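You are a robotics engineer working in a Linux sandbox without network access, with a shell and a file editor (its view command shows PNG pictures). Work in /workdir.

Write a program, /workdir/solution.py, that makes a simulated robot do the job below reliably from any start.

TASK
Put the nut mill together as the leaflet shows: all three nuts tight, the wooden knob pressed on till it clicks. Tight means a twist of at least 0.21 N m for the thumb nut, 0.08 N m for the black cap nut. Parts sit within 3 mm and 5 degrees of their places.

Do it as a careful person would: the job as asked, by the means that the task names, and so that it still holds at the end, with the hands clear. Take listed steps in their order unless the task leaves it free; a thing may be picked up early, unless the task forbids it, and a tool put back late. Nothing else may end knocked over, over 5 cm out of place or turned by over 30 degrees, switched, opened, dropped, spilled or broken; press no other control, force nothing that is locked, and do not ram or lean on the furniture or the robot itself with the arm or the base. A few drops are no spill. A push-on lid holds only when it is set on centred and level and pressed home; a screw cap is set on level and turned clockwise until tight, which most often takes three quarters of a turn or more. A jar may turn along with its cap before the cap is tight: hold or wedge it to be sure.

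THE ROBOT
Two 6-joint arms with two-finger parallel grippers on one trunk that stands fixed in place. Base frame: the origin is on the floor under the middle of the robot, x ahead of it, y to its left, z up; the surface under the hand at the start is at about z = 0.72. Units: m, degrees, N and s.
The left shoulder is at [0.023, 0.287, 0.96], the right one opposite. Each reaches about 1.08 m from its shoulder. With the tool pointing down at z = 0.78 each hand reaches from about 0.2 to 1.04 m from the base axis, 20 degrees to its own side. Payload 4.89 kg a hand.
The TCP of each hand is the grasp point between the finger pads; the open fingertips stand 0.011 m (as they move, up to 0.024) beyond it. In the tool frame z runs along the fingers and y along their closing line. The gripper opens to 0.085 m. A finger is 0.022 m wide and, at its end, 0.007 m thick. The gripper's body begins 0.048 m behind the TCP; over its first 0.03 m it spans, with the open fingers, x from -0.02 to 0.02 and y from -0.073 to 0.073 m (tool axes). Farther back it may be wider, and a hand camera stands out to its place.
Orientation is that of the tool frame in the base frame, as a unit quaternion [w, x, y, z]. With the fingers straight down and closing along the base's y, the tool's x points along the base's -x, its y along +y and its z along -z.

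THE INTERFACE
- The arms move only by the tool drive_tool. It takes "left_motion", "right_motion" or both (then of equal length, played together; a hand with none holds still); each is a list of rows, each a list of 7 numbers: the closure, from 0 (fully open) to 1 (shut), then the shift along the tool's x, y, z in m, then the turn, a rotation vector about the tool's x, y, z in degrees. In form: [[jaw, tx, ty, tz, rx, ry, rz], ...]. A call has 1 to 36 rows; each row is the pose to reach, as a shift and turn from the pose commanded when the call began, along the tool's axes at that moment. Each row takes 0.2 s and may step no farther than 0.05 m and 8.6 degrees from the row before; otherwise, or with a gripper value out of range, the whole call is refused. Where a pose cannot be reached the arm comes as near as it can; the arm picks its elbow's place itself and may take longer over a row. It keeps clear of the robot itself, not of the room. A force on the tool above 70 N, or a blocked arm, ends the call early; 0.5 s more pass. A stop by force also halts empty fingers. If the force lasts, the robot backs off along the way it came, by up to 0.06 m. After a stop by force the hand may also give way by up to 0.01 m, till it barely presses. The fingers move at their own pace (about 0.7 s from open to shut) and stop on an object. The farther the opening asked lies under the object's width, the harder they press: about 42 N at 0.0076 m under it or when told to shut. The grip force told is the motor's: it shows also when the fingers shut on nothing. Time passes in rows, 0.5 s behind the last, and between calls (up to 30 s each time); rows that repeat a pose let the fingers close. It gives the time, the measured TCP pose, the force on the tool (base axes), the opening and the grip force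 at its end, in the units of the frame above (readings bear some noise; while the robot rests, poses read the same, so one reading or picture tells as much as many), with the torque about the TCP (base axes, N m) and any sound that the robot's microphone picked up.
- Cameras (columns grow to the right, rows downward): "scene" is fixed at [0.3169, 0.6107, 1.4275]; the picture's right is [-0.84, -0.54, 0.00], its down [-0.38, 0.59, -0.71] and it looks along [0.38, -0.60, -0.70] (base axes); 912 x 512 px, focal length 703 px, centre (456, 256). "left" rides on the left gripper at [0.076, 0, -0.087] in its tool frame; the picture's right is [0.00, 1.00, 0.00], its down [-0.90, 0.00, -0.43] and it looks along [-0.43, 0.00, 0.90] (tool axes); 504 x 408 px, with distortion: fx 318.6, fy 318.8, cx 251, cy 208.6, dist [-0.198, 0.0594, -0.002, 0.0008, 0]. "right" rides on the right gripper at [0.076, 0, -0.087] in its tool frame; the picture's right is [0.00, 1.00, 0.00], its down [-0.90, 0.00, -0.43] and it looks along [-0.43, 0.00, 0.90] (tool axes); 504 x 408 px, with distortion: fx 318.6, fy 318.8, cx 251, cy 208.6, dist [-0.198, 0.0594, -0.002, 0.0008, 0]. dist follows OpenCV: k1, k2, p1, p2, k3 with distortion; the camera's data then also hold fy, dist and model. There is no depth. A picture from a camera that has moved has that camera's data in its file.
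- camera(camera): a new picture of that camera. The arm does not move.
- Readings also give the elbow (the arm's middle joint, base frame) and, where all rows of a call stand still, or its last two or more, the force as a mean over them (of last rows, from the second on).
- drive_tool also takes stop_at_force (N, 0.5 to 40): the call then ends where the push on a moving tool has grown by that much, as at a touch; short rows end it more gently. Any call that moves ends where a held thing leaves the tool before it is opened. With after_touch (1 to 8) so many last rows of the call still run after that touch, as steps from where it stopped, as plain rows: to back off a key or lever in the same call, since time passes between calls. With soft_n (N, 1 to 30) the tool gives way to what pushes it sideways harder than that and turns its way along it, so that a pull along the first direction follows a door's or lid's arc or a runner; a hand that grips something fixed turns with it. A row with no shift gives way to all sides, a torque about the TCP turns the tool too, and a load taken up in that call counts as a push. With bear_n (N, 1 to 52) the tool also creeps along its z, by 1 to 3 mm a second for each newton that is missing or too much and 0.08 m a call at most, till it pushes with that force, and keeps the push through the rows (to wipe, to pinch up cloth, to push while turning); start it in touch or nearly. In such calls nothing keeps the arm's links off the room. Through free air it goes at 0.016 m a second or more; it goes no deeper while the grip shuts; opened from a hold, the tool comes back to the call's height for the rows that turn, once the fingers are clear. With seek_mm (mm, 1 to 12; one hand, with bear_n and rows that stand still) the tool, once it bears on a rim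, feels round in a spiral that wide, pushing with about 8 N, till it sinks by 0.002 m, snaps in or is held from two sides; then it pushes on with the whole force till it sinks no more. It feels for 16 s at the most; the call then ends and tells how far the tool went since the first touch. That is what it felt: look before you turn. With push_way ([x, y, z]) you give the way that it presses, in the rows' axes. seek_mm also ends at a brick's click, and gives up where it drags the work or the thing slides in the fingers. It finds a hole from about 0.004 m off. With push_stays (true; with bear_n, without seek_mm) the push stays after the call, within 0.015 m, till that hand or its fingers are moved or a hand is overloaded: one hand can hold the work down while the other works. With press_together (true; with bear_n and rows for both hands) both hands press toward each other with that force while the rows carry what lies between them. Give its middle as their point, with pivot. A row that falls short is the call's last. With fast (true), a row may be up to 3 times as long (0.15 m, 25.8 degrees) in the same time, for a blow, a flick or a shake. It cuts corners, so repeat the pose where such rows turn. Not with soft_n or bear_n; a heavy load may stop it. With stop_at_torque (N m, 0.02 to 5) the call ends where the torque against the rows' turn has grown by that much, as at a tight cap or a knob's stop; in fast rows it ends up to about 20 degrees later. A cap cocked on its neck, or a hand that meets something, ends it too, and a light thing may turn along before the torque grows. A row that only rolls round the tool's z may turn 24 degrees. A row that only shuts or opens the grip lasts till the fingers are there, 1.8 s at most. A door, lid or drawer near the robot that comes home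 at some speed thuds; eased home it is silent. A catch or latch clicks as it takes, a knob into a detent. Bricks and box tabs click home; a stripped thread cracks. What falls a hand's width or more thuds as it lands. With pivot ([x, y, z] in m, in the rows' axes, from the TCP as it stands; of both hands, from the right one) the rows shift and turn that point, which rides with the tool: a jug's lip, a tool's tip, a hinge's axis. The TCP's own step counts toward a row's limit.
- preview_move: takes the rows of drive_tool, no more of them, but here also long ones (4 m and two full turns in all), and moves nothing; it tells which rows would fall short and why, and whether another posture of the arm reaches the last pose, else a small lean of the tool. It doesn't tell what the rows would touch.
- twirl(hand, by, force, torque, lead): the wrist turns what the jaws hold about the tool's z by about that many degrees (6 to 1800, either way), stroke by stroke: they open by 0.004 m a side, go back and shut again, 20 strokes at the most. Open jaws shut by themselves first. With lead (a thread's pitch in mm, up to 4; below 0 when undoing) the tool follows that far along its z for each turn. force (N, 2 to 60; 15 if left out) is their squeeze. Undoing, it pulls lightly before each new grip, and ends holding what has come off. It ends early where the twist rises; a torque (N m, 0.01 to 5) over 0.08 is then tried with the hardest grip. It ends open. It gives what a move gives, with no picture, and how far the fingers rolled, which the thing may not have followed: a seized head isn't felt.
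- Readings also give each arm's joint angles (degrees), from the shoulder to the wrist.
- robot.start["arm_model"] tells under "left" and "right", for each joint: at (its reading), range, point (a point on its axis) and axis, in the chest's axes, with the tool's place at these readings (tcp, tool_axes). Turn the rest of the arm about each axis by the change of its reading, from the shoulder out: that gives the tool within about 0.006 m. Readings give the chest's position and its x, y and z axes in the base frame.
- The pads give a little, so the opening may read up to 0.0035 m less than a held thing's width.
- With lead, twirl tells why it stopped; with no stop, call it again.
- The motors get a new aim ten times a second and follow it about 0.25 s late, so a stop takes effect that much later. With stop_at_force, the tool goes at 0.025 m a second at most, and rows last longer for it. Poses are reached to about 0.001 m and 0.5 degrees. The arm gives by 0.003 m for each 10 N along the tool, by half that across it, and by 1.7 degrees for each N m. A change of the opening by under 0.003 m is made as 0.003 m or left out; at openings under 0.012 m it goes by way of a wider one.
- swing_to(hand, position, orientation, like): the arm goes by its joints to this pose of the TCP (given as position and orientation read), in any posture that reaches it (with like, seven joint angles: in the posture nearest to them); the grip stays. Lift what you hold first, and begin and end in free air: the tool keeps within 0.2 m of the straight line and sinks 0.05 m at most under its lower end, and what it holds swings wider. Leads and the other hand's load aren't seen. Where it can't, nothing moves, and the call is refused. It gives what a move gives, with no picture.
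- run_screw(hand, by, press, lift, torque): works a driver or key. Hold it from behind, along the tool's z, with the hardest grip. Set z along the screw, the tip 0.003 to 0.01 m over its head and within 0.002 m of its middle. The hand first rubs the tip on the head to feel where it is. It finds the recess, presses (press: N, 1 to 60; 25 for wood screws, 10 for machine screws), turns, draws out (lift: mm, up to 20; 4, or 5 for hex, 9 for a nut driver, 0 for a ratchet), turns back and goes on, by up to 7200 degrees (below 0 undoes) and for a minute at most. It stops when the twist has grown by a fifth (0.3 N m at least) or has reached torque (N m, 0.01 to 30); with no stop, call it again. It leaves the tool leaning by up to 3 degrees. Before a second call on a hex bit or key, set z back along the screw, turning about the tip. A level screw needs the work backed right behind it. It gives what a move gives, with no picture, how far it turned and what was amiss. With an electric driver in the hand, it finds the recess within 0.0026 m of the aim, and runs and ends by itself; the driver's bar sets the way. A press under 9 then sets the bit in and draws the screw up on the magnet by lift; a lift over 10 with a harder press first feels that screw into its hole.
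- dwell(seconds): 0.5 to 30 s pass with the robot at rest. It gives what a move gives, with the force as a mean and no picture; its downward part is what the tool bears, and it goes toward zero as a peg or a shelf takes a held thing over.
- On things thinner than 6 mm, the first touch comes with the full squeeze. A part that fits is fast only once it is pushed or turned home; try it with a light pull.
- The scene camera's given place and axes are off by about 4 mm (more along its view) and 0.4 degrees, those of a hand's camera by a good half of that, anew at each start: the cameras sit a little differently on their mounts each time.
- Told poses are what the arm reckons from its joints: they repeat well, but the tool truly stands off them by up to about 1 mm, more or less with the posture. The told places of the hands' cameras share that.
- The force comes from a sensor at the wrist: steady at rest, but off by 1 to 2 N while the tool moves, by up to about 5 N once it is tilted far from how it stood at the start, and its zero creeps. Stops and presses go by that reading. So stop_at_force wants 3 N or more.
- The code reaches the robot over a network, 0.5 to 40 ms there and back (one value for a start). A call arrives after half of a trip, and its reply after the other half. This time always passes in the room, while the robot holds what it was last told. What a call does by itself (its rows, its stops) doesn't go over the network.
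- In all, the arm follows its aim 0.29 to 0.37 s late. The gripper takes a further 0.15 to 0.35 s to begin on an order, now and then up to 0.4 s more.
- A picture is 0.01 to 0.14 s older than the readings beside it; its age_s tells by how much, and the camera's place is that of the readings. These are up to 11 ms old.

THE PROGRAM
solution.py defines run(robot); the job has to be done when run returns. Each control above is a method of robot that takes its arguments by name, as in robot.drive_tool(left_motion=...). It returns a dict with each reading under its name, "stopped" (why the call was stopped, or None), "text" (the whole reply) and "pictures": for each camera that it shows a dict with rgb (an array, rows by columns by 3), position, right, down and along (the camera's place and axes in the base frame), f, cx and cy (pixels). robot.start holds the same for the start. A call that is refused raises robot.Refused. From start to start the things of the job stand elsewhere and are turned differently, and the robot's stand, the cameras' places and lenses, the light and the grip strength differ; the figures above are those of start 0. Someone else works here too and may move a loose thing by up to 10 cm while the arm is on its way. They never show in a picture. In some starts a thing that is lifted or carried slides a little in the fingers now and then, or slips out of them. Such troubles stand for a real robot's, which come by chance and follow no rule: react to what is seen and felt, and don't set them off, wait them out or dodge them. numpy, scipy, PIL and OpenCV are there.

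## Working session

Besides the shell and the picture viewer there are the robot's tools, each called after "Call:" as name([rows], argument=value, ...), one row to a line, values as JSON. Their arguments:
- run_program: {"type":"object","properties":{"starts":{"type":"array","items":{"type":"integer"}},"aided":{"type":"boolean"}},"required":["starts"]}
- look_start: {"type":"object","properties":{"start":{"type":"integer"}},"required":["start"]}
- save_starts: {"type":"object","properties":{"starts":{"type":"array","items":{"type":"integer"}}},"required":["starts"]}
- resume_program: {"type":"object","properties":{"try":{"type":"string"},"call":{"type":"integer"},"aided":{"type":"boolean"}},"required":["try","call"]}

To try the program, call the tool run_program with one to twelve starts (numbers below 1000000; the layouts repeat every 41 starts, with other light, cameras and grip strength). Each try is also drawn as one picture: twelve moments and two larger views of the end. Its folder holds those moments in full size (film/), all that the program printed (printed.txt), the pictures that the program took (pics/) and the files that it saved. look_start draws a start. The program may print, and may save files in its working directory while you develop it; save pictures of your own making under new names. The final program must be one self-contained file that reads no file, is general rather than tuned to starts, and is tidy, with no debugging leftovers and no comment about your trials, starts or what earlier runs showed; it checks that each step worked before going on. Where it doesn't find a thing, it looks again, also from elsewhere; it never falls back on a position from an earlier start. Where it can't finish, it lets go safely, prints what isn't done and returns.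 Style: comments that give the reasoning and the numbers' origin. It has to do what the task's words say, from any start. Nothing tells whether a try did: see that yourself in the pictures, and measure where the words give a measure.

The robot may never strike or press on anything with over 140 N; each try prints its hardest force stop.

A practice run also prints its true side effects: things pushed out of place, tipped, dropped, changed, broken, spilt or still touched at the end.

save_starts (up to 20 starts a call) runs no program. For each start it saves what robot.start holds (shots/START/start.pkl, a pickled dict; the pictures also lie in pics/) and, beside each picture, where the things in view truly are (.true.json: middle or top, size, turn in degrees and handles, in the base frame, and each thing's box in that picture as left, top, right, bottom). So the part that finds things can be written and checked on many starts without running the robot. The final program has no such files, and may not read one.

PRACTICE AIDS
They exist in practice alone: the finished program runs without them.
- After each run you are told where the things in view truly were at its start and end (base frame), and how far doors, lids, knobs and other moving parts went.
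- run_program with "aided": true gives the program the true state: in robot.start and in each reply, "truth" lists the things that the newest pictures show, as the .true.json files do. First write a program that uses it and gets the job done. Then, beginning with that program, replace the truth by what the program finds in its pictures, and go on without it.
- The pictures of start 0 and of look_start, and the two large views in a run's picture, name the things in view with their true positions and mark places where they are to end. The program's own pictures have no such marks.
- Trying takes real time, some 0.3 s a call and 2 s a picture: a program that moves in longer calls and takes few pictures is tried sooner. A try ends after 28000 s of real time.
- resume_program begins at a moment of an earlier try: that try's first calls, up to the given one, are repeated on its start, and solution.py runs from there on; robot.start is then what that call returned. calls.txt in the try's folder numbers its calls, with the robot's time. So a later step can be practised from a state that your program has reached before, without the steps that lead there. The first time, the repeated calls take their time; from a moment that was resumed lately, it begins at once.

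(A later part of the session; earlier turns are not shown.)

```bash
cd /workdir && cat src/80_handling.py
```

```text
# ---------------------------------------------------------------- taking parts and putting them down

def workable(bench, part, plan):
    """Whether the arm has a clear way for every leg of the plan."""
    arm, grip, things = plan.arm, plan.grip, bench.obstacles(part)
    take, leave = plan.start @ grip.pose, plan.way @ grip.pose
    straight = between(take, take @ STANDOFF, 0.01) + between(leave[-1], leave[-1] @ STANDOFF, 0.01)
    straight += [pose for a, b in zip(leave, leave[1:]) for pose in between(a, b, 0.01)]
    above = leave[0] if len(leave) > 1 else shift(z=0.025) @ leave[0]
    return (arm.reaches(straight) and clearance(arm_balls(arm.side, np.array(straight), grip.opening), things).min() > MM
            and bench.way(arm, take, above, grip.width, Thing(part.shape, inverse(grip.pose)), things)
            and bench.way(arm, arm.aim, take @ STANDOFF, grip.opening, None, things + [part]))


def first_workable(bench, part, choice, source, goal):
    return next((plan for plan in itertools.islice(plans(bench.arms, choice, source, goal), 30)
                 if workable(bench, part, plan)), None)


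def holds(arm, width):
    """Whether the jaws have shut on something this wide; the pads give by up to 3.5 mm."""
    return max(MM, width - 4 * MM) < arm.gap < width + 3 * MM


def close_in(arm, tool):
    """Moves the open jaws round something, and stops if a finger lands on anything."""
    arm.move(tool, step=5 * MM, stop_at_force=8)
    if apart(arm.pose, tool)[0] > 3 * MM:
        raise Trouble("a finger met something")


def fit_load(arm, view, screens, slack, change=np.eye(4), along=Z):
    """Fits the held part to the hand's own picture; gives its pose in the tool's frame and the score.

    slack (x, y, z in mm, swing in degrees) and change count between the pads, with z toward `along`."""
    shape, pads = arm.load.shape, shift(z=fingertip(arm.gap) - 6 * MM) @ swing(Z, along)
    wobble = 2 if shape.radius > 0.045 else 0.05  # a small part is too short to show a slight tilt
    start = view.tool @ pads @ change @ inverse(pads) @ arm.load.pose
    pose, score = fit(shape, start, [view], (*slack[:3], wobble, max(wobble, slack[3]), wobble), screens, at=view.tool @ pads)
    return inverse(view.tool) @ pose, score


def refit_load(arm, view, screens=()):
    """Corrects the held part's pose, and tells whether the picture shows it. One picture hardly tells how far off
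    a thing is, so it is only asked what may have happened: nothing, a slide along gravity, or a swing between the pads."""
    def merit(found):
        return found[1] * (1 - apart(found[0], arm.load.pose)[1] / 100)  # a wide swing needs stronger evidence

    tried = functools.partial(fit_load, arm, view, screens)
    downs = [unit(-tool[2, :3] * (1, 0, 1)) for tool in (view.tool, arm.taken)]
    step = np.degrees(3 * MM / arm.load.shape.radius)
    moves = [tried((0.4, 0.5, 1, 2), shift(z=far * MM), down)
             for down in downs[:1 + (angle_between(*downs) > 15)] for far in range(-4, 11, 2)]
    moves += [tried((0.4, 0.5, 0.4, step), turn(Y, k * step)) for k in range(-8, 9) if abs(k * step) < 35]
    if arm.load.shape.radius > 0.045:  # a long part does show its distance, so any slide can be told
        moves += [tried((2, 0.5, 2, 3), shift(x * MM, 0, z * MM)) for x in (-6, -3, 0, 3, 6) for z in (0, 3)]
    (pose, score), moved = tried((0.3, 0.5, 0.3, 0)), max(moves, key=merit)
    if merit(moved) > max(DOUBTFUL, 1.15 * score + 0.03):
        pose, score = moved
    if score < 0.15:
        return False
    arm.load.pose = pose
    if arm.load.shape is RING:  # it may roll between the pads; its lugs show that to about a degree
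        turned, score = face_ring(view.tool @ pose, [view], screens, range(-12, 13, 3))
        if score > 0.2 and apart(turned, view.tool @ pose)[1] > 2:
            arm.load.pose = inverse(view.tool) @ turned
    return True


def pick(bench, part, plan):
    arm, grip = plan.arm, plan.grip
    bench.go(arm, plan.start @ grip.pose @ STANDOFF, grip.opening)
    # A last look, since someone may have moved the part. Until it is in the hand it counts as lost.
    others, view = bench.besides(part), arm.look()
    part.pose, score = fit(part.shape, plan.start, [view], (1, 1, 0.05, 0.05, 0.05, 0.05), others)
    part.score = 0.0
    if score < 0.15 or colour_match(part, [view], others) < 0.15:
        raise Trouble(f"the {part.shape.name} isn't where it was")
    close_in(arm, part.pose @ grip.pose)
    arm.set_jaws(0)
    if not holds(arm, grip.width):
        raise Trouble(f"the jaws missed the {part.shape.name}")
    bench.held, part.score = part, score
    for each in bench.arms:
        each.sounds = ""
    arm.load, arm.grip, arm.taken = Thing(part.shape, inverse(arm.pose) @ part.pose), grip, arm.pose
    # The jaws may have pushed it aside, but it still rests at the same height.
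    pose, score = fit_load(arm, arm.look(), [], (1.5, 1, 0.05, 0), along=unit(-arm.pose[2, :3] * (1, 0, 1)))
    if score > 0.15:
        arm.load.pose = pose


def carry(bench, arm, pose):
    """Brings the held part to this pose."""
    bench.go(arm, pose @ inverse(arm.load.pose))
    if not holds(arm, arm.grip.width):
        raise Trouble(f"the {arm.load.shape.name} slipped out")


def back_off(arm):
    """Draws the fingers straight back, as far as the arm can."""
    arm.drive(itertools.takewhile(arm.reaches, between(arm.aim, arm.aim @ STANDOFF, 0.015)))


def let_go(bench, arm):
    bench.held.pose = arm.pose @ arm.load.pose
    arm.set_jaws(arm.grip.opening)
    bench.held = arm.load = None
    back_off(arm)


def put_down(bench, arm, pose):
    carry(bench, arm, shift(z=0.025) @ pose)
    arm.move(shift(z=-3 * MM) @ pose @ inverse(arm.load.pose), step=3 * MM, stop_at_force=5)
    let_go(bench, arm)


def recover(bench):
    """After trouble: puts a held part back where it was taken, and frees both hands."""
    for arm in sorted(bench.arms, key=lambda arm: arm is bench.busy):
        if arm.load and holds(arm, arm.grip.width):
            with contextlib.suppress(Trouble):
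                put_down(bench, arm, bench.held.pose)
        if arm.load:
            # It has fallen, or has no way back and is set down on whatever is below.
            if holds(arm, arm.grip.width):
                arm.move(shift(z=TABLE_Z - arm.aim[2, 3]) @ arm.aim, step=5 * MM, stop_at_force=5)
            part = bench.held
            let_go(bench, arm)
            part.pose[2, 3], part.score = TABLE_Z, 0.0
        elif apart(arm.aim, PARKED[arm.side])[0] > 5 * MM:
            if arm.opening < arm.gap - MM:
                arm.set_jaws(arm.gap + 8 * MM)
            back_off(arm)
        if bench.busy:
            bench.park(arm)
    bench.busy = None


# ---------------------------------------------------------------- making room, and changing the grip

# How far its axis leans when a round part lies on its side, from its taper.
LYING = {SHAFT: 96, HOPPER: 67.5, KNOB: 85, BUSH: 90, COLLAR: 90, NUT: 90, CAP: 90}


def resting_places(bench, part, keep_out):
    """Poses in which the part can rest on a board with room round it: upright ones first, then by their room."""
    shape, skin = part.shape, skin_balls(Thing(part.shape, np.eye(4)))
    upright = [turn(Z, yaw) for yaw in range(0, 360 // (shape.folds or 360), 30) if shape is not SHAFT]
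    # A part on its head may need room before it can be turned over, and falls the last 15 degrees by itself.
    headlong = [turn(Y, 180)] if part.axis[2] < -0.7 else []
    lying = [turn(Z, toward) @ turn(Y, LYING[shape] + short) for toward in range(0, 360, 30)
             for short in (0, 15)[:1 + len(headlong)] if shape in LYING]
    grid = np.array([shift(x * MM, y * MM, BOARD_TOP) for x in range(-120, 121, 20) for y in range(-80, 81, 20)])
    others, found = bench.besides(part) + keep_out, []
    for board, stance in itertools.product(bench.besides(bench.mill, *bench.loose(), *bench.mounted), upright + lying + headlong):
        stance = frame(-np.r_[apply(stance, shape.middle)[:2], np.min(shape.skin @ stance[2, :3])]) @ stance
        feet = placed(grid @ stance, skin[apply(stance, skin[:, :3])[:, 2] < 4 * MM])
        poses = board.pose @ grid[np.all(abs(feet[..., :2]) < (0.14, 0.095), (1, 2))] @ stance
        # Lifted a little, it is clear of the board unless one of the board's pegs is in its way.
        poses = poses[clearance(placed(shift(z=6 * MM) @ poses, skin), [board], 6 * MM) > 5 * MM]
        room = clearance(placed(poses, skin[::3]), [thing for thing in others if thing is not board], 0.05, -np.inf)
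        # Best is a roomy place within easy reach of both arms, but not toward the table's edge.
        x, y = poses[:, :2, 3].T
        merit = np.minimum(room, 0.04) - 0.06 * np.hypot(x - 0.5, y) - 0.25 * np.maximum(0, board.middle[0] - x)
        found += [(-round(stance[2, 2]), -merit[k], poses[k]) for k in np.argsort(-merit) if room[k] > 0.012][:1]
    return [pose for *_, pose in sorted(found, key=lambda place: place[:2])]


def firm_grips(shape):
    return [grip for grip in grips(shape) if grip.cost < LOOSE]


def set_aside(bench, part, source, goal=None, keep_out=()):
    """Moves a part to a free place: if possible, one from where it can be taken to the goal. Tells whether it did."""
    choice, options = grips(part.shape), []
    for pose in resting_places(bench, part, list(keep_out)):
        place = station_at(part.shape, pose, source.things)
        there = next(plans(bench.arms, choice, source, place), None)
        if there:
            onward = next(plans(bench.arms, firm_grips(part.shape), place, goal), None) if goal else there
            # Of the places from which it can't go straight on, those that turn it nearer to upright are better.
            options.append((there.cost + (onward.cost if onward else 200 - 10 * pose[2, 2]), place))
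        if sum(cost < 100 for cost, _ in options) >= 4:
            break
    for _, place in sorted(options, key=lambda option: option[0]):
        plan = first_workable(bench, part, choice, source, place)
        if plan:
            pick(bench, part, plan)
            put_down(bench, plan.arm, plan.way[-1])
            return True
    return False


def clear_away(bench, part, keep_out):
    bench.locate(part)
    if not set_aside(bench, part, station_at(part.shape, part.pose, bench.obstacles(part)), keep_out=keep_out):
        raise Trouble(f"the {part.shape.name} is in the way and can't be moved")


def easiest(bench, arms, options, gaps, things):
    """Arms with options that they can carry out, the easiest first. An option is a list of tool poses."""
    costs = np.array([strain(arm.side, options, gaps, things).max(1) for arm in arms])
    for side, k in zip(*np.unravel_index(np.argsort(costs, axis=None)[:np.isfinite(costs).sum()], costs.shape)):
        yield arms[side], options[k]


def go_to_easiest(bench, options, gaps, things):
    """Brings a hand to the first pose of the easiest option; gives the arm and the option."""
    for arm, poses in itertools.islice(easiest(bench, bench.arms, np.array(options), gaps, things), 20):
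        if bench.try_to_go(arm, poses[0], gaps[0]):
            return arm, poses
    raise Trouble("neither hand gets there")


# Tool poses, seen from the tip of the shut fingers.
POKES = [turn(Z, toward) @ turn(Y, lean) @ turn(Z, roll - toward) @ DOWN @ shift(z=-fingertip(0))
         for lean in (0, 15, 30) for toward in range(0, 360, 45 if lean else 360) for roll in range(0, 360, 45)]


def tip_over(bench, bar):
    """Pushes a bar that stands on its long edge over onto its underside. The fingers meet it 5 mm above its
    middle: high enough to tip it, and to pass over it once it lies."""
    spot, near = apply(bar.pose, (bar.shape.middle[0], 0, 5 * MM)) + 5 * MM * Z, unit(bar.axis * (1, 1, 0))
    options = [[frame(spot + far * near) @ poke for far in (0.028, -0.003)] for poke in POKES]
    arm, (_, beyond) = go_to_easiest(bench, options, (0,), bench.obstacles(bar))
    arm.move(beyond, step=3 * MM, stop_at_force=8)
    back_off(arm)


def take(bench, part, ways, keep_out=()):
    """Takes a part with a grip that can bring it along one of the ways. Gives the plan.

    If no grip suits both ends, the part is first set down some other way; if there is no room for the
    fingers, its nearest neighbour is moved."""
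    if part.shape in BARS and abs(part.axis[2]) < 0.5:
        tip_over(bench, part)
        bench.locate(part)
    for _ in range(4):
        things = bench.obstacles(part)
        source, goal = station_at(part.shape, part.pose, things), Station(ways, things)
        plan = first_workable(bench, part, firm_grips(part.shape), source, goal)
        if plan:
            pick(bench, part, plan)
            return plan
        if not set_aside(bench, part, source, goal, keep_out):
            gaps = {thing: thing.distance(skin_balls(part)[:, :3]).min() for thing in bench.loose(part)}
            if min(gaps.values(), default=1) > 0.1:
                break
            clear_away(bench, min(gaps, key=gaps.get), [*keep_out, Thing(part.shape, part.pose)])
        bench.locate(part)
    raise Trouble(f"no grip suits the {part.shape.name}")


# ---------------------------------------------------------------- putting parts in

def slide(bench, arm, poses, slack):
    """Moves the held part through the poses by feel. Tells whether it got within `slack` of the last one;
    if not, it is back at the first."""
    way, to_tool = unit(poses[-1][:3, 3] - poses[-2][:3, 3]), inverse(arm.load.pose)
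    rows = np.array(poses + [frame(2 * MM * way) @ poses[-1]]) @ to_tool  # 2 mm more, to be sure of the seat

    def short():
        return (poses[-1] - arm.pose @ arm.load.pose)[:3, 3] @ way

    def nearest():
        return np.argmin(np.linalg.norm(rows[:, :3, 3] - arm.pose[:3, 3], axis=1))

    arm.drive(glide(arm.aim, rows[0], 4 * MM) + list(rows[1:]), stop_at_force=8)
    groped = False
    for _ in range(3):
        before = short()
        if before < slack or not holds(arm, arm.grip.width):
            break
        arm.press(way, 8, 3, seek_mm=3)
        groped = True
        if short() > before - 1.5 * MM:
            break
        # It has sunk into something: the rest of the way lies as far aside as the feeling led.
        aside = arm.pose[:3, 3] - rows[nearest(), :3, 3]
        rows = frame(aside - way * (aside @ way)) @ rows
        arm.drive(rows[min(nearest() + 1, len(rows) - 1):], stop_at_force=8)
    if not holds(arm, arm.grip.width):
        raise Trouble(f"the {arm.load.shape.name} slipped out")
    if (groped or arm.load.shape in BARS) and short() < slack:
        # The hand also gets lower when the part tips in the fingers; a bar does that at a few N.
        seen = refit_load(arm, arm.look(), [bench.mill] + bench.mounted)
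        part = arm.pose @ arm.load.pose
        beside = np.linalg.norm(np.cross((part - poses[-1])[:3, 3], way))
        if (groped and not seen) or beside > 8 * MM or angle_between(part[:3, 2], poses[-1][:3, 2]) > 12:
            slack = -np.inf
    if short() < slack:
        return True
    arm.drive(rows[nearest()::-2])
    return False


def insert(bench, arm, host, way, slack):
    """Brings the held part along a way that is given in the host's frame."""
    # A part with a key or two holes is tried a little turned, by 1 mm at its ends, if it doesn't go in.
    for skew in np.array([0, 1, -1]) * np.degrees(MM / arm.load.shape.radius):
        carry(bench, arm, host.pose @ way[0])
        view = arm.look()
        refit_load(arm, view)
        refit_host(bench, host, view, Thing(arm.load.shape, view.tool @ arm.load.pose))
        corners = host.pose @ way @ turn(Z, skew)
        if slide(bench, arm, [pose for a, b in zip(corners, corners[1:]) for pose in between(a, b, 3 * MM)], slack):
            return
    raise Trouble(f"the {arm.load.shape.name} doesn't go in")


KNOB_SEAT = 85, 0, 12  # mm in the crank's frame


def place_crank(bench, pose):
    bench.part(CRANK).pose = pose
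    if bench.part(KNOB) in bench.mounted:
        bench.part(KNOB).pose = pose @ frame(np.multiply(KNOB_SEAT, MM))


def refit_host(bench, host, view, *screens):
    """Corrects the pose of the mill, or that of the crank: it turns with the shaft, and sags by a few degrees."""
    if host is bench.mill:
        return bench.refit_mill(view, *screens)
    screens = [part for part in bench.mounted if part not in (host, bench.part(SHAFT))] + list(screens)
    starts = [about(host.pose[:3, 3], turn(Z, angle)) @ host.pose for angle in (0, -4, 4, -8, 8)]
    pose, score = best_fit(CRANK, starts, [view], (1, 1, 0.05, 0.3, 1, 5), screens, (5, *FINE))
    if score < 0.15:
        raise Trouble("the crank isn't where it was")
    place_crank(bench, pose)


# Until the bush holds it, the shaft leans by up to 5 degrees.
SHAFT_LEANS = np.array([turn(Z, toward) @ turn(Y, lean) for lean, step in ((0, 360), (2.5, 60), (5, 30))
                        for toward in range(0, 360, step)])


def sits(bench, part, seat, most, view):
    """Whether this picture, or else a second look from two sides, shows the part on its seat or at most so far above it."""
    def shown(views):
        starts = seat @ SHAFT_LEANS if part.shape is SHAFT else [seat]
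        pose, score = best_fit(part.shape, starts, views, (0.5, 0.5, 5, 2, 2, 1), bench.besides(part))
        return score > 0.15 and pose[2, 3] - seat[2, 3] < most

    return shown([view]) or shown(bench.close_views(apply(seat, part.shape.middle), 0.22))


def straight_down(seat, mouth, x=0):
    """The corners (mm) of the way to a seat that is so high, for a part that first meets something at `mouth`.
    From 24 mm above that, the camera still sees under the part."""
    return [(x, 0, z) for z in (mouth + 24, mouth + 6, seat)]


def mount(bench, part, corners, slack=4.5, host=None):
    """Lowers a part through the corners (mm, in the frame of the mill or of another host) onto its seat,
    unless it is there, and checks that it sits there.

    slack: from within so many mm it drops into place by itself, so the fingers needn't fit in all the way."""
    host = host or bench.mill
    if part in bench.mounted:
        return
    bench.locate(part)
    off = apply(inverse(host.pose), part.pose[:3, 3]) / MM - corners[-1]
    if np.linalg.norm(off[:2]) > 3.5 or abs(off[2]) > 2.5:
        way = np.array([frame(np.multiply(corner, MM)) for corner in corners])
        spins = 4 if part.shape is CRANK else part.shape.folds or 24
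        ends = np.array([way[0], shift(z=(slack - 1) * MM) @ way[-1]])
        plan = take(bench, part, np.array([host.pose @ ends @ turn(Z, 360 * k / spins) for k in range(spins)]))
        way = way @ frame(axes=(inverse(host.pose) @ plan.way[-1])[:3, :3])
        insert(bench, plan.arm, host, way, slack * MM)
        let_go(bench, plan.arm)
        view = plan.arm.look()
        refit_host(bench, host, view, part)
        seat = host.pose @ way[-1]
        if not sits(bench, part, seat, max(slack, 4.5) * MM, view):
            raise Trouble(f"the {part.shape.name} doesn't sit right")
        part.pose = seat
    bench.mounted.append(part)
```

```bash
cd /workdir && cat src/90_job.py
```

```text
# ---------------------------------------------------------------- working on parts that are in the mill

def from_above(width):
    """Grips across something upright, seen from the floor that it stands on; the pads' lower corners stay 2.5 mm over that."""
    return [shift(z=(2.5 + 11 * np.sin(np.radians(abs(lean)))) * MM) @ turn(Y, lean) @ DOWN @ shift(z=-fingertip(width))
            for lean in (0, 15, -15, 30, -30)]


# ---------------------------------------------------------------- the drawer

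DRAWER_HOME = shift(0, -5.5 * MM, 10 * MM)
LANE = Shape("drawer's lane", [box(-60, 60, -200, -60, 9, 70), box(-25, 25, -225, -190, 20, 70)], 20)


def drawer_pose(inside, lift, dip=0):
    """The drawer in the mill's frame with its back so many mm inside the opening and over its floor, dipped by some degrees."""
    return shift(0, (inside - 59.8) * MM, (10 + lift) * MM) @ turn(X, -dip) @ shift(y=-54 * MM)


def insert_drawer(bench):
    """Puts the drawer in as far as the finger inside it allows: then it is more than half in and can't tip out."""
    drawer, mill = bench.part(DRAWER), bench.mill
    lane = Thing(LANE, mill.pose)
    for part in bench.loose(drawer):
        if clearance(skin_balls(part), [lane], table=-np.inf) < 0:
            clear_away(bench, part, [lane])
    bench.locate(drawer)
    # It has 4.4 mm of play in height. It enters with its back dipped, which keeps its front above the boards' pegs.
    way = np.array([drawer_pose(-10, 20, 4), drawer_pose(-10, 1.8, 4), drawer_pose(16, 1.8, 4), drawer_pose(36, 2.2),
                    drawer_pose(64, 1.5)])
    arm = take(bench, drawer, (mill.pose @ way)[None], [lane]).arm
    insert(bench, arm, mill, way, 9 * MM)
    let_go(bench, arm)
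    bench.mounted.append(drawer)


def find_drawer(bench):
    """Looks how far the drawer is in; gives the distance from its place. While most of its weight
    is outside, it tips over the edge of the base plate."""
    drawer, mill = bench.part(DRAWER), bench.mill
    front = apply(drawer.pose, (0, -0.06, 0.02))
    view = bench.look_at(bench.last_used, front, 0.25, aslant(unit(mill.pose[:3, 1] - 2 * Z), 0))
    bench.refit_mill(view)
    starts = [mill.pose @ about((0, -0.074, 0.01), turn(X, tip)) @ drawer_pose(inside, 0)
              for inside in range(108, 20, -5) for tip in ((0, 2, 4, 6) if inside < 70 else (0,))]
    drawer.pose, drawer.score = best_fit(DRAWER, starts, [view], (0.5, 4, 0.05, 0.1, 0.05, 0.5), [mill])
    if drawer.score < 0.15:
        bench.mounted.remove(drawer)
        raise Trouble("the drawer isn't in the mill")
    return apart(drawer.pose, mill.pose @ DRAWER_HOME)[0]


def push_drawer(bench):
    """Takes the drawer by its knob, lifts it level, since its back would else catch on the bar
    under the shaft's cup, and pushes it home."""
    drawer, mill, width, opening = bench.part(DRAWER), bench.mill, 0.0216, 0.034
    level = mill.pose @ shift(0, apply(inverse(mill.pose), drawer.pose[:3, 3])[1], 11 * MM)
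    home = mill.pose @ DRAWER_HOME @ shift(0, 2 * MM, MM)
    choice = [shift(0, -0.08, 0.0125) @ turn(Z, spin) @ grip for spin in (90, -90) for grip in from_above(width)]
    options = [[drawer.pose @ grip @ STANDOFF, drawer.pose @ grip, level @ grip, home @ grip] for grip in choice]
    arm, (_, at_knob, lifted, pushed) = go_to_easiest(bench, options, (opening, width), bench.obstacles(drawer))
    close_in(arm, at_knob)
    arm.set_jaws(0)
    if holds(arm, width):
        arm.drive(between(at_knob, lifted, 3 * MM) + between(lifted, pushed, 3 * MM), stop_at_force=8)
        drawer.pose = arm.pose @ inverse(at_knob) @ drawer.pose
    arm.set_jaws(opening)
    back_off(arm)


def fit_drawer(bench):
    if bench.part(DRAWER) not in bench.mounted:
        insert_drawer(bench)
    if find_drawer(bench) > 2 * MM:
        push_drawer(bench)
        if find_drawer(bench) > 2 * MM:
            raise Trouble("the drawer isn't shut")


# ---------------------------------------------------------------- what goes over the shaft

SHAFT_SEAT, SHAFT_TOP = 61, 201  # heights are in mm above the mill's underside


def along_shaft(bench, follow, centre, seat):
    """The corners of a way over the leaning shaft: along its axis down to the height `follow`,
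    then to the middle by the height `centre`, then to the seat."""
    views = bench.close_views(apply(bench.mill.pose, (0, 0, 0.16)), 0.22)
    bench.refit_mill(views[0])
    foot = bench.mill.pose @ shift(z=SHAFT_SEAT * MM)
    pose, score = best_fit(SHAFT, foot @ SHAFT_LEANS, views, (1, 1, 0.01, 1.5, 1.5, 0.01), bench.besides(bench.part(SHAFT)))
    shaft = inverse(bench.mill.pose) @ (pose if score > 0.12 else foot)
    tip, lower = (apply(shaft, (0, 0, (z - SHAFT_SEAT) * MM))[:2] / MM for z in (SHAFT_TOP, follow))
    return [(*tip, SHAFT_TOP + 24), (*tip, SHAFT_TOP + 6), (*lower, follow), (0, 0, centre), (0, 0, seat)]


def fit_bridge(bench):
    mount(bench, bench.part(BRIDGE), along_shaft(bench, 174, 172, 146))  # the studs end at 169


def fit_bush(bench):
    mount(bench, bench.part(BUSH), along_shaft(bench, 170, 158, 146.5))  # the bridge's top is at 154


# ---------------------------------------------------------------- the nuts

PITCH = 1.25 * MM
NUT_WIDTH, NUT_OPENING = 0.0296, 0.038

# `grip` is the tool's pose at the start of a stroke, seen from the nut's seat; `span` the degrees that a stroke may have.
Twirl = collections.namedtuple("Twirl", "speed arm grip span step")


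def best_twirl(arms, centre, things, other=None):
    """The arm and the grip that turn an upright nut fastest. `other`: the balls of the other arm, if it is near."""
    best = None
    for k, grip in enumerate(from_above(NUT_WIDTH)):
        # The robot allows 24 degrees a row for a roll about the tool's own axis, and 8.6 for any other turn.
        step, poses = 8 if k else 22, np.array([turn(Z, -angle) @ grip for angle in range(0, 360, 10)])
        for arm in arms:
            tools = frame(centre) @ poses
            usable = np.isfinite(strain(arm.side, tools, (NUT_OPENING, NUT_WIDTH), things))
            usable &= posture(arm.side, tools @ STANDOFF)[0] > 2
            if other is not None:
                usable &= [gap_between(balls, other) > 15 * MM for balls in arm_balls(arm.side, tools, NUT_OPENING)]
            for first in np.flatnonzero(usable & ~np.roll(usable, 1)):
                span = 10 * (np.argmin(np.roll(usable, -first)) - 1)
                speed = span / (0.4 * span / step + 5)  # there and back at 0.2 s a row, and 5 s for the jaws
                if span >= 30 and (not best or speed > best.speed):
                    best = Twirl(speed, arm, poses[first], span, step)
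        if best and best.span > 200:
            break
    return best


class Spanner:
    """A hand round a nut. Angles count clockwise from the start of the stroke."""

    def __init__(self, bench, twirl, nut, seat, angle=0, lead=PITCH):
        """Puts the open jaws round the nut, whose seat is so many mm high."""
        if not twirl:
            raise Trouble(f"neither hand can turn the {nut.shape.name}")
        self.arm, self.twirl, self.angle, self.lead = twirl.arm, twirl, angle, lead
        self.centre = np.r_[nut.pose[:2, 3], bench.mill.pose[2, 3] + seat * MM]
        bench.go(self.arm, self.pose(angle) @ STANDOFF, NUT_OPENING)
        bench.refit_mill(self.arm.look())
        self.centre[:2] = nut.pose[:2, 3]
        close_in(self.arm, self.pose(angle))

    def pose(self, angle):
        # Each stroke follows the thread down to the same height; the pads are long enough for the nut at any height.
        return frame(self.centre + Z * self.lead * (self.twirl.span - angle) / 360) @ turn(Z, -angle) @ self.twirl.grip

    def turn_to(self, angle, **options):
        angle = np.clip(angle, 0, self.twirl.span)
        angles = np.linspace(self.angle, angle, 2 + int(abs(angle - self.angle) / self.twirl.step))
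        stopped = self.arm.drive([self.pose(each) for each in angles[1:]], **options)
        self.angle = (15 - heading(self.arm.aim @ inverse(self.twirl.grip))) % 360 - 15 if stopped else angle
        return stopped

    def grip(self):
        self.arm.set_jaws(0)
        return holds(self.arm, NUT_WIDTH)

    def release(self):
        self.arm.set_jaws(NUT_OPENING)

    def twist(self):
        return self.arm.twist(self.centre)

    def stroke(self, torque):
        """Turns to the end of the stroke or until the twist has grown by `torque`: briskly while the nut runs
        free, then in steps of 3 degrees. Gives the twist that falls away as the jaws open."""
        idle, wary = self.twist(), 0
        while self.angle < self.twirl.span - 1 and self.twist() - idle < torque:
            if wary:
                self.turn_to(self.angle + 3)
                wary -= self.twist() - idle < 0.05
            else:
                wary = 5 if self.turn_to(self.twirl.span, stop_at_torque=0.08) else 0
        loaded = self.twist()
        self.release()
        return loaded - self.twist()


def tighten(bench, twirl, nut, seat, least):
    """Screws a nut down to its seat (mm high) and to well over the least twist (N m) that counts as tight."""
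    spanner, turned = Spanner(bench, twirl, nut, seat), 0
    while turned < 12 * 360:  # the threads have under 8 turns
        if not spanner.grip():
            bench.mounted.remove(nut)
            nut.score = 0.0
            raise Trouble(f"the {nut.shape.name} has come off")
        twist = spanner.stroke(least + 0.13)
        if twist > least + 0.1:  # a leaning hand's reading may be off by that much
            break
        turned += max(spanner.angle, 60)
        spanner.turn_to(0)
    else:
        raise Trouble(f"the {nut.shape.name} doesn't get tight")
    back_off(spanner.arm)
    nut.pose[2, 3] = spanner.centre[2]
    if not sits(bench, nut, nut.pose, 4 * MM, spanner.arm.look()):  # it began 7 mm or more above its seat
        raise Trouble(f"the {nut.shape.name} is stuck on its thread")


def fit_thumb_nut(bench, index, x):
    nut = bench.part(NUT, index)
    mount(bench, nut, straight_down(161, 169, x), 2.5)  # it slides down the stud to where the thread begins
    centre = apply(bench.mill.pose, (x * MM, 0, 0.154))
    tighten(bench, best_twirl(bench.arms, centre, bench.obstacles(nut)), nut, 154, 0.21)


# ---------------------------------------------------------------- the crank, its cap nut and its knob

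def square_shaft(bench):
    """Turns the shaft's square parallel to the mill. The jaws do that as they shut on it, unless they meet two
    corners; then they try again at another angle."""
    shaft, floor = bench.part(SHAFT), bench.mill.pose @ shift(z=0.176)
    options = [[floor @ turn(Z, spin) @ grip @ STANDOFF, floor @ turn(Z, spin) @ grip, floor @ turn(Z, spin + 24) @ grip]
               for grip in from_above(8.6 * MM) for spin in range(0, 360, 90)]
    arm, (_, *poses) = go_to_easiest(bench, options, (0.022, 8.6 * MM), bench.obstacles(shaft))
    bench.refit_mill(arm.look())
    straight, askew = bench.mill.pose @ shift(z=0.176) @ inverse(floor) @ np.array(poses)
    for pose in (straight, askew):
        close_in(arm, pose)
        arm.set_jaws(0)
        squared = 7.8 * MM < arm.gap < 10 * MM  # 8.6 across the flats, 12.2 across the corners, 7.5 on the thread
        arm.drive(between(arm.aim, straight, 3 * MM))
        arm.set_jaws(0.022)
        if squared:
            return back_off(arm)
    raise Trouble("the shaft's square can't be felt")


def fit_crank(bench):
    def on_shaft():
        return crank.middle[2] > bench.mill.pose[2, 3] + 0.15

    crank = bench.part(CRANK)
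    if on_shaft():  # an earlier attempt let go of it there, but it may have fallen off
        bench.locate(crank)
    if not on_shaft():
        square_shaft(bench)
    mount(bench, crank, straight_down(176, SHAFT_TOP))


def find_crank(bench):
    """Looks which way the crank points; gives the degrees from the mill's x, counter-clockwise."""
    crank, hub = bench.part(CRANK), bench.mill.pose @ shift(z=0.176)
    view = bench.look_at(bench.arms[0], hub[:3, 3], 0.27, aslant(-Z, 14))
    bench.refit_mill(view)
    hub = bench.mill.pose @ shift(z=0.176)
    starts = [hub @ turn(Z, yaw) for yaw in range(0, 360, 6)]
    place_crank(bench, best_fit(CRANK, starts, [view], (0.5, 0.5, 0.05, 0.3, 3, 5), widths=(6, 3, 1.5, 0.6))[0])
    refit_host(bench, crank, view)
    return heading(inverse(hub) @ crank.pose)


def block_crank(bench, centre, things):
    """Puts one hand's shut fingers into the crank's path, since the shaft would turn along with the cap nut.
    Gives the other hand's way to turn the nut."""
    pointing = heading(inverse(bench.mill.pose) @ bench.part(CRANK).pose)
    tools = [bench.mill.pose @ turn(Z, pointing - ahead) @ shift(0.072, 0, 0.177) @ turn(Y, lean) @ turn(Z, roll) @ DOWN
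             @ shift(z=-fingertip(0)) for ahead in range(30, 331, 15) for lean in (45, 58) for roll in range(0, 360, 90)]
    options, found = np.array([[tool @ STANDOFF, tool] for tool in tools]), []
    for arm in bench.arms:
        for _, poses in itertools.islice(easiest(bench, [arm], options, (0,), bench.obstacles()), 0, 60, 3):
            twirl = best_twirl([bench.other(arm)], centre, things, arm_balls(arm.side, poses[1], 0))
            if twirl:
                found.append((twirl, arm, poses))
    for twirl, arm, (outside, inside) in sorted(found, key=lambda option: -option[0].speed)[:10]:
        if bench.try_to_go(arm, outside, 0):
            close_in(arm, inside)
            bench.busy = arm
            return twirl
    raise Trouble("neither hand can hold the crank")


def fit_cap(bench):
    cap = bench.part(CAP)
    mount(bench, cap, straight_down(196, SHAFT_TOP), 2.5)
    find_crank(bench)
    things = bench.obstacles(cap, bench.part(CRANK))
    twirl = block_crank(bench, apply(bench.mill.pose, (0, 0, 0.188)), things)
    tighten(bench, twirl, cap, 188, 0.08)
    bench.park(twirl.arm)
    back_off(bench.busy)
    bench.busy = None


def point_crank(bench):
    """Turns the crank by its cap nut until it points along the mill's x, as in the leaflet."""
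    cap, crank = bench.part(CAP), bench.part(CRANK)
    for _ in range(6):
        off = find_crank(bench)
        if abs(off) < 2.5:
            return
        twirl = best_twirl(bench.arms, cap.pose[:3, 3], bench.obstacles(cap, crank))
        spanner = Spanner(bench, twirl, cap, 188, 0 if off > 0 or not twirl else twirl.span, 0)
        start = spanner.angle
        if spanner.grip():
            spanner.turn_to(start + off)
        spanner.release()
        back_off(spanner.arm)
        place_crank(bench, about(crank.pose[:3, 3], turn(Z, start - spanner.angle)) @ crank.pose)
    raise Trouble("the crank doesn't stay where it is put")


def fit_knob(bench):
    """The crank points along the mill's length by now, so that the push on its end lands within the base plate."""
    def clicked():
        return any(word in arm.sounds for arm in bench.arms for word in ("click", "snap"))

    knob, (x, _, seat) = bench.part(KNOB), KNOB_SEAT
    find_crank(bench)
    mount(bench, knob, straight_down(seat, seat + 15, x), 9, bench.part(CRANK))  # it needs only to stand on the pin
    if clicked():
        return
    top = apply(knob.pose, (0, 0, 0.036))
    options = [[frame(top + above * Z) @ poke for above in (0.03, 0)] for poke in POKES]
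    arm, (above, pressed) = go_to_easiest(bench, options, (0,), bench.obstacles(knob))
    arm.move(pressed, step=3 * MM, stop_at_force=5)
    for force in (12, 20, 28, 36, 44, 52):  # push fits take 5 to 45 N
        if not clicked():
            arm.press(-Z, force, 8)
    for _ in range(2):  # the first move only takes the load off the arm, which has given way
        arm.move(above)
    if not clicked():
        raise Trouble("the knob doesn't click")


def centre_shaft(bench):
    """The work on the knob levers the shaft to one side of its play. The jaws bring it back
    to the middle as they shut on the cap nut from two sides."""
    cap, crank = bench.part(CAP), bench.part(CRANK)
    spanner = Spanner(bench, best_twirl(bench.arms, cap.pose[:3, 3], bench.obstacles(cap, crank)), cap, 188, lead=0)
    for angle in (0, 90):
        spanner.turn_to(angle)
        spanner.grip()
        spanner.release()
    back_off(spanner.arm)


# ---------------------------------------------------------------- the job

# The leaflet's steps in their order.
STEPS = [
    ("find the parts", Bench.survey),
    ("drawer", fit_drawer),
    ("grinding ring", lambda bench: mount(bench, bench.part(RING), straight_down(80, 92))),
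    ("hopper", lambda bench: mount(bench, bench.part(HOPPER), straight_down(91.5, 104))),
    ("grinding shaft", lambda bench: mount(bench, bench.part(SHAFT), straight_down(SHAFT_SEAT, 126))),
    ("bridge", fit_bridge),
    ("first thumb nut", lambda bench: fit_thumb_nut(bench, 0, 63)),
    ("second thumb nut", lambda bench: fit_thumb_nut(bench, 1, -63)),
    ("bush", fit_bush),
    ("collar", lambda bench: mount(bench, bench.part(COLLAR), straight_down(164, SHAFT_TOP))),
    ("crank", fit_crank),
    ("cap nut", fit_cap),
    ("crank turned for the knob", point_crank),
    ("knob", fit_knob),
    ("shaft centred", centre_shaft),
    ("crank as in the leaflet", point_crank)]


def persist(bench, name, step, tries=5):
    """Does a step; after trouble it frees the hands, looks where the mill is and begins the step again."""
    for attempt in range(tries):
        try:
            if attempt:
                recover(bench)
                if bench.mill:
                    bench.check_mill()
            step(bench)
            return True
        except Trouble as trouble:
            print(f"{name}: {trouble}")
    return False


def run(robot):
    bench = Bench(robot)
    for number, (name, step) in enumerate(STEPS):
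        if not persist(bench, name, step):
            print("Not done:", ", ".join(name for name, _ in STEPS[number:]))
            with contextlib.suppress(Trouble):
                recover(bench)
            break
    else:
        print("The nut mill is put together.")
    for arm in bench.arms:
        with contextlib.suppress(Trouble):
            bench.park(arm)
```

```bash
cd /workdir && cat src/70_bench.py src/50_room.py
```

```text
# ---------------------------------------------------------------- the bench: moving about and looking

PARKED = {"right": frame((0.42, -0.45, 1.0)) @ DOWN, "left": frame((0.42, 0.45, 1.0)) @ DOWN}

# The leaflet and other people's things stand round the work. The hands keep out of that space as a whole.
CLUTTER = Shape("clutter", [box(0, 600, -900, 900, 0, 80)], 60)
LEAFLET = Shape("leaflet", [box(0, 600, -900, 900, 0, 350)], 60)

# Each board lies on one side of the mill. Big parts are looked for first: they hide the small ones.
KITS = {"right": (RIGHT_BOARD, -0.28, (BRIDGE, CRANK, BUSH, COLLAR, NUT, NUT, CAP, KNOB)),
        "left": (LEFT_BOARD, 0.28, (HOPPER, DRAWER, RING, SHAFT))}
SOCKET = shift(-16 * MM, -66.3 * MM, BOARD_TOP)  # where the shaft can stand on its board

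# Six views (azimuth, slant, roll, distance) that see a board from all sides and with the camera rolled all
# ways: only then can the camera's place on the tool be told from the board's place on the table.
OVERVIEW = ((90, 14, 0, 0.36), (180, 27, -40, 0.36), (-90, 27, -100, 0.33), (0, 14, -40, 0.33),
            (-90, 14, 60, 0.35), (150, 27, 120, 0.33))


def like(axes):
    """Rates cameras by how far they are turned from these axes."""
    return lambda cameras: turned_from(cameras, axes)


def aslant(direction, angle):
    """Rates cameras by how far they are from looking at this angle to a direction."""
    return lambda cameras: abs(np.degrees(np.arccos(np.clip(cameras[:, :3, 2] @ direction, -1, 1))) - angle)


class Bench:
    """Both arms, and what is known of the things on the table."""

    def __init__(self, robot):
        self.arms = [Arm(robot, "right"), Arm(robot, "left")]
        self.things, self.mill, self.leaflet = [], None, []
        self.mounted = []  # the parts that sit in the mill
        self.held = None   # the part that is in a hand
        self.busy = None   # the arm that has to stay where it is
        self.last_used = self.arms[0]

    def part(self, shape, index=0):
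        return [thing for thing in self.things if thing.shape is shape][index]

    def besides(self, *these):
        return [thing for thing in self.things if thing not in these and thing is not self.held]

    def loose(self, *but):
        return [thing for thing in self.besides(*but, *self.mounted) if thing.shape not in FIXTURES]

    def obstacles(self, *but):
        fences = list(self.leaflet)
        if len(self.things) > 2:
            spread = np.vstack([skin_balls(thing) for thing in self.things])
            x, y = self.mill.middle[:2]
            far, left, right = spread[:, 0].max(), max(spread[:, 1].max(), y + 0.44), min(spread[:, 1].min(), y - 0.44)
            fences += [Thing(CLUTTER, shift(*at, TABLE_Z) @ turn(Z, facing))
                       for at, facing in (((far + 0.05, y), 0), ((x, left + 0.07), 90), ((x, right - 0.07), -90))]
        return self.besides(*but) + fences

    # Only one arm is over the table at a time, unless the other is `busy` there.

    def other(self, arm):
        return self.arms[arm is self.arms[0]]

    def way(self, arm, start, goal, gap, load, things, leeway=0.0):
        other = self.other(arm)
        there = other.aim if other is self.busy or goal is PARKED[arm.side] else PARKED[other.side]
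        return route(arm.side, start, goal, gap, load, things, arm_balls(other.side, there, other.gap), leeway)

    def try_to_go(self, arm, pose, opening=None, leeway=0.0):
        """Moves through free air if there is a way. Empty jaws narrow as it sets out and widen when it is there."""
        gap = arm.gap if opening is None else min(arm.gap, opening)
        rows = self.way(arm, arm.aim, pose, gap, arm.load, self.obstacles(), leeway)
        if rows:
            if pose is not PARKED[arm.side] and self.other(arm) is not self.busy:
                self.park(self.other(arm))
            self.last_used = arm
            arm.opening = arm.opening if opening is None else min(arm.opening, opening)
            stopped = arm.drive(rows)
            if stopped:
                raise Trouble(f"the {arm.side} hand didn't get through: {stopped}")
            if opening is not None and abs(arm.gap - opening) > 2 * MM:
                arm.set_jaws(opening)
        return bool(rows)

    def go(self, arm, pose, opening=None):
        # What was planned with a margin mustn't fail because a newer look has moved something by a mm or two.
        if not (self.try_to_go(arm, pose, opening) or self.try_to_go(arm, pose, opening, 3 * MM)):
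            raise Trouble(f"the {arm.side} hand has no clear way")

    def park(self, arm):
        if apart(arm.aim, PARKED[arm.side])[0] > 5 * MM:
            self.go(arm, PARKED[arm.side])

    def nearer_arm(self, point):
        return self.other(self.busy) if self.busy else self.arms[int(point[1] > self.mill.middle[1] + 0.07)]

    def look_at(self, arm, target, distance, rate):
        """A picture of the target from the best rated viewpoint that the arm can get to."""
        tools, cameras = viewpoints(arm, target, distance)
        hidden = ~in_sight(cameras[:, :3, 3], target, [self.mill] if self.mill else [])
        things = self.obstacles()
        order = np.argsort(rate(cameras) + 0.1 * turned_from(tools, arm.aim) + 60 * hidden)[:400]
        roomy = (k for k in order if clearance(arm_balls(arm.side, tools[k], FULL_GAP), things) > 15 * MM)
        for k in itertools.islice(roomy, 15):
            if self.try_to_go(arm, tools[k], FULL_GAP):
                return arm.look()
        raise NoView("there is no place to look from")

    def close_views(self, target, distance):
        """Two pictures of the target, 45 degrees apart."""
        arm = self.nearer_arm(target)
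        first = self.look_at(arm, target, distance, aslant(-Z, 27))
        return [first, self.look_at(arm, target, distance, aslant(first.pose[:3, 2], 45))]

    def overview(self, arm, x, y):
        mirror = 1 if arm.side == "right" else -1
        return [self.look_at(arm, np.array([x, y, TABLE_Z + 0.01]), distance, like(camera_axes(mirror * azimuth, slant, mirror * roll)))
                for azimuth, slant, roll, distance in OVERVIEW]

    # The mill.

    def move_mill(self, pose):
        change = pose @ inverse(self.mill.pose)
        for thing in [self.mill] + self.mounted:
            thing.pose = change @ thing.pose

    def mill_views(self, arm):
        """Pictures of the mill's front and back, as nearly as the arm can."""
        sides = [apply(frame(axes=self.mill.pose[:3, :3]), unit((0, y, -1.2))) for y in (1, -1)]
        return [self.look_at(arm, self.mill.middle, 0.3, aslant(ray, 0)) for ray in sides]

    def find_mill(self):
        """Searches the stretch of table that both arms can reach. Gives the right hand's close pictures of the mill."""
        found = Thing(MILL, np.eye(4))
        for side, x, y in ((0, 0.76, -0.08), (1, 0.76, 0.05), (0, 0.7, -0.25), (0, 0.85, -0.05)):
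            arm = self.arms[side]
            view = self.look_at(arm, np.array([x, y, TABLE_Z + 0.04]), 0.42, like(camera_axes(180, 14, 0)))
            if not self.mill:
                balance(arm.gain, [view])
            search = Search([view], (x - 0.23, y - 0.23), (x + 0.23, y + 0.23), [])
            found = max(found, search.find(MILL, [self.mill.pose] if self.mill else []), key=lambda thing: thing.score)
            if found.score > SURE:
                break
        if found.score < DOUBTFUL:
            raise Trouble("the mill body is not to be seen")
        if self.mill:
            self.move_mill(found.pose @ turn(Z, 180 * (apart(found.pose, self.mill.pose)[1] > 90)))
        else:
            self.mill, self.leaflet = found, [Thing(LEAFLET, shift(found.middle[0] + 0.28, found.middle[1], TABLE_Z))]
            self.things.append(found)
        views = self.mill_views(self.arms[0])
        self.move_mill(fit(MILL, self.mill.pose, views, (5, 5, 5, 0.01, 0.01, 3), self.mounted)[0])
        return views

    def refit_mill(self, view, *screens):
        """Corrects the mill's place as this hand sees it; pushes shift the mill a little."""
        screens = self.mounted + list(screens)
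        pose, score = fit(MILL, self.mill.pose, [view], (2, 2, 0.3, 0.01, 0.01, 1), screens)
        if score > 0.15:
            self.move_mill(pose)
        elif len(outline_in(view, self.mill, screens)[0]) > 60:  # a hand that leans far may look past it
            raise Trouble("the mill body isn't where it was")

    def check_mill(self):
        try:
            self.refit_mill(self.look_at(self.arms[0], self.mill.middle, 0.33, aslant(-Z, 27)))
        except Trouble:
            self.find_mill()

    # The parts.

    def survey(self):
        """Finds the mill, the boards and the parts, and learns where each camera sits and how it shows colours."""
        self.things, self.mill, self.leaflet = [], None, []
        for arm in self.arms:
            close = self.mill_views(arm) if self.mill else self.find_mill()
            self.survey_side(arm, close)

    def survey_side(self, arm, close):
        shape, aside, parts = KITS[arm.side]
        centre = self.mill.middle[:2] + (-0.01, aside)
        views = self.overview(arm, *centre)
        balance(arm.gain, views)
        board = Search(views, centre - 0.12, centre + 0.12, [self.mill]).find(shape)
        if board.score < 0.1:
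            raise Trouble(f"the {shape.name} is not to be seen")
        calibrate(arm.mount, [board, self.mill], views + close)
        face(board, views, [self.mill])
        if arm is self.arms[0]:
            face_mill(self.mill, views + close)
        self.things.append(board)
        # Parts lie up to 0.1 m beside their board; behind it stand other people's things.
        search = Search(views, board.middle[:2] - (0.2, 0.22), board.middle[:2] + (0.17, 0.22), [self.mill, board])
        for part in parts:
            self.things.append(search.find(part, [board.pose @ SOCKET] if part is SHAFT else []))
            search.known.append(self.things[-1])

    def look_closely(self, guess, known):
        """What close pictures show of a part at or near a guessed place."""
        shape, middle = guess.shape, guess.middle
        views = self.close_views(middle, 0.16 + 1.2 * shape.radius)
        found = settle(shape, [guess.pose], views, known)
        if shape.radius < 0.025:  # from afar, a small part looks much the same any way up
            turned = settle(shape, frame(middle) @ stances(shape) @ frame(-shape.middle), views, known)
            found = max(found, turned, key=lambda thing: thing.score)
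        if found.score < SURE:
            nearby = Search(views, middle[:2] - 0.06, middle[:2] + 0.06, known).find(shape, places=2)
            found = max(found, nearby, key=lambda thing: thing.score)
        if shape is RING:
            found.pose, _ = face_ring(found.pose, views, known)
        return found

    def review(self, x, y, part):
        """Searches a patch of table for a part, and for its neighbours if they too have moved. Yields the likeliest finds."""
        views = self.overview(self.nearer_arm((x, y)), x, y)
        near = [other for other in self.loose(part) if max(abs(other.middle[:2] - (x, y))) < 0.15]
        moved = [other for other in near if colour_match(other, views, [self.mill]) < 0.25]
        search = Search(views, (x - 0.21, y - 0.21), (x + 0.21, y + 0.21), self.besides(part, *moved))
        for thing in moved:
            found = search.find(thing.shape, [thing.pose])
            if found.score > DOUBTFUL:
                thing.pose, thing.score = found.pose, found.score
                search.known.append(thing)
        for _ in range(2):
            search.known.append(search.find(part.shape, [part.pose]))
            if search.known[-1].score < 0.1:
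                break
            yield search.known[-1]

    def guesses(self, part):
        """Where a part may be: where it was last seen, then round there, then on both sides of the mill."""
        if part.score > 0.1:
            yield part
        x, y, _ = self.mill.middle
        for patch in (np.minimum(part.middle[:2], (x + 0.05, np.inf)), (x, y - 0.28), (x, y + 0.28), (x, y)):
            with contextlib.suppress(NoView):
                yield from self.review(*patch, part)

    def locate(self, part):
        """Finds a part anew. Other things of its colour can score over DOUBTFUL too, so such a find counts only
        where it bears out a sure one, or when nothing better turns up."""
        best = Thing(part.shape, part.pose)
        for guess in self.guesses(part):
            with contextlib.suppress(NoView):
                found = self.look_closely(guess, self.besides(part))
                best = max(best, found, key=lambda thing: thing.score)
                confirmed = guess.score > SURE and np.linalg.norm(found.middle - guess.middle) < 5 * MM
                if found.score > (DOUBTFUL if confirmed else SURE - 0.04):
                    best = found
                    break
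        if best.score < DOUBTFUL:
            part.score = 0.0
            raise Trouble(f"the {part.shape.name} is not to be seen")
        part.pose, part.score = best.pose, best.score


# ---------------------------------------------------------------- keeping clear of things

@functools.cache
def hand_balls(gap_mm):
    """The gripper with its camera as balls (x, y, z, radius) in the tool's frame; the pads are bare points."""
    finger = finger_shape(gap_mm)
    rims = finger.edges[finger.sharp(finger.edges), :3]
    from_tip = fingertip(gap_mm * MM) - finger.skin[:, 2], fingertip(gap_mm * MM) - rims[:, 2]
    pads = np.vstack([rims[from_tip[1] < 30 * MM], thinned(finger.skin[from_tip[0] < 30 * MM], 7 * MM)])
    links = thinned(finger.skin[from_tip[0] >= 30 * MM], 12 * MM)
    side = np.vstack([np.c_[pads, np.zeros(len(pads))], np.c_[links, np.full(len(links), 3 * MM)]])
    body = [(0, 0, z, 45) for z in range(-130, -300, -25)] + [(81, 0, -99, 31), (53, 0, -112, 24), (-43, 0, -102, 28)]
    return np.vstack([side, side * (1, -1, 1, 1), np.array(body) * MM])


def placed(poses, balls):
    """Balls at one pose, or at each of many."""
    centres = balls[:, :3] @ np.swapaxes(poses[..., :3, :3], -1, -2) + poses[..., None, :3, 3]
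    return np.concatenate([centres, np.broadcast_to(balls[:, 3:], centres.shape[:-1] + (1,))], -1)


def skin_balls(thing):
    return np.c_[apply(thing.pose, thing.shape.sparse_skin), np.zeros(len(thing.shape.sparse_skin))]


def arm_balls(side, poses, gap, load=None, stride=1):
    """What the hand holds, the hand, the wrist and the forearm as balls in the base frame."""
    own = hand_balls(round(gap / MM))[::stride]
    links = posture(side, poses)[1].reshape(np.shape(poses)[:-2] + (-1, 3))
    return np.concatenate([placed(poses, np.vstack([skin_balls(load), own]) if load else own),
                           np.concatenate([links, np.full(links.shape[:-1] + (1,), 0.062)], -1)], -2)


def clearance(balls, things, enough=0.02, table=TABLE_Z):
    """The least distance of each set of balls from the table and the things; more than `enough` isn't told apart."""
    flat = balls.reshape(-1, 4)
    gaps = np.minimum(enough, flat[:, 2] - flat[:, 3] - table)
    for thing in things:
        low, high = thing.shape.bounds
        corners = apply(thing.pose, list(itertools.product(*zip(low, high))))
        near = np.flatnonzero(flat[:, 2] - flat[:, 3] < corners[:, 2].max() + enough)
        for k in (0, 1):
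            reach = flat[near, 3] + enough
            near = near[(flat[near, k] + reach > corners[:, k].min()) & (flat[near, k] - reach < corners[:, k].max())]
        if len(near):
            gaps[near] = np.minimum(gaps[near], thing.distance(flat[near, :3]) - flat[near, 3])
    return gaps.reshape(balls.shape[:-1]).min(-1)


def gap_between(balls, others):
    """Roughly how far two arms' balls stay apart; the many small ones are thinned out."""
    ours, theirs = (np.concatenate([b[..., :-18:12, :], b[..., -18:, :]], -2).reshape(-1, 4) for b in (balls, others))
    return np.min(cdist(ours[:, :3], theirs[:, :3]) - ours[:, 3:] - theirs[:, 3])


TRAVEL_HEIGHT = TABLE_Z + 0.075  # over any loose part, even one that someone has moved


def route(side, start, goal, gap, load, things, other, leeway=0.0):
    """The rows of the lowest way (up, across, down) that is in reach and clear of everything, or None.

    other: the balls of the other arm. leeway: by how much the margins may be cut."""
    home = SHOULDER * (1, -1 if side == "left" else 1, 1)
    ends = np.array([start, goal])
    tight = clearance(arm_balls(side, ends, gap, load), things, 4.5 * MM)
    if tight[1] < -leeway:
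        return None

    def raised(pose, height, inward):
        pull = unit((home - pose[:3, 3]) * (1, 1, 0)) * inward
        return shift(pull[0], pull[1], max(0, height - pose[2, 3])) @ pose

    def clear(rows):
        # 15 mm cover the corners that the lagging arm cuts; near its ends the way may be as tight as they are.
        poses = np.array(rows + [a @ screw(unscrew(inverse(a) @ b) / 2) for a, b in zip([start] + rows, rows)])
        away = np.array([np.linalg.norm(poses[:, :2, 3] - end[:2, 3], axis=1) + MM * turned_from(poses, end) for end in ends])
        room = np.minimum(15 * MM, np.min(tight[:, None] - 1.5 * MM + 0.5 * away, axis=0)) - leeway
        balls = arm_balls(side, poses, gap, load)
        return (np.all(clearance(balls, things) >= room) and gap_between(balls, other) > 10 * MM
                and np.all(balls[away.min(0) > 0.04, :, 2] > TRAVEL_HEIGHT))

    step = 0.02 if load else 0.04  # a part is carried at half the speed of the empty hand
    for inward, height in itertools.product((0, 0.04, 0.1), np.arange(min(start[2, 3], goal[2, 3]), 1.12, 0.025)):
        corners = [raised(start, height, inward), raised(goal, height, inward)]
        for long_way in (False, True):
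            up, across, down = glide(start, corners[0], step), glide(*corners, step, long_way), glide(corners[1], goal, step)
            if posture(side, up + across + down)[0].min() > 0:
                if clear(up + across + down):
                    # A corner is held for one more row, so that the arm catches up before it turns off.
                    return up + up[-1:] * (len(up) > 1) + across + across[-1:] * (len(down) > 1) + down
                break
    return None


def turned_from(poses, pose):
    """The angles (degrees) between many orientations and one."""
    return np.degrees(np.arccos(np.clip((np.einsum("...ij,ij->...", poses[..., :3, :3], pose[:3, :3]) - 1) / 2, -1, 1)))


def between(a, b, step):
    """Poses from a to b, at most `step` apart."""
    change = unscrew(inverse(a) @ b)
    count = max(1, int(np.ceil(max(np.linalg.norm(change[:3]) / step, np.degrees(np.linalg.norm(change[3:])) / 5))))
    return [a @ screw(change * share) for share in np.arange(1, count + 1) / count]


def leaning(tools):
    """How far (degrees) tool poses lean from pointing straight down."""
    return np.degrees(np.arccos(np.clip(-tools[..., 2, 2], -1, 1)))


def camera_axes(azimuth, slant, roll):
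    """The axes of a camera that stands off the vertical by `slant`, toward `azimuth`, and looks back at the origin."""
    return turn(Z, azimuth) @ turn(Y, slant) @ turn(Z, roll - azimuth) @ frame(axes=np.array([Y, X, -Z]).T)


VIEW_AXES = np.array([camera_axes(azimuth, slant, roll) for slant in (0, 14, 27, 40)
                      for azimuth in range(0, 360, 30 if slant else 360) for roll in range(0, 360, 20)])


def viewpoints(arm, target, distance):
    """All tool poses in reach from which the camera looks at the target, with the camera's pose for each."""
    cameras = VIEW_AXES.copy()
    cameras[:, :3, 3] = target - distance * cameras[:, :3, 2]
    tools = cameras @ inverse(arm.mount)
    usable = (posture(arm.side, tools)[0] > 8) & (leaning(tools) < 55)
    return tools[usable], cameras[usable]
```

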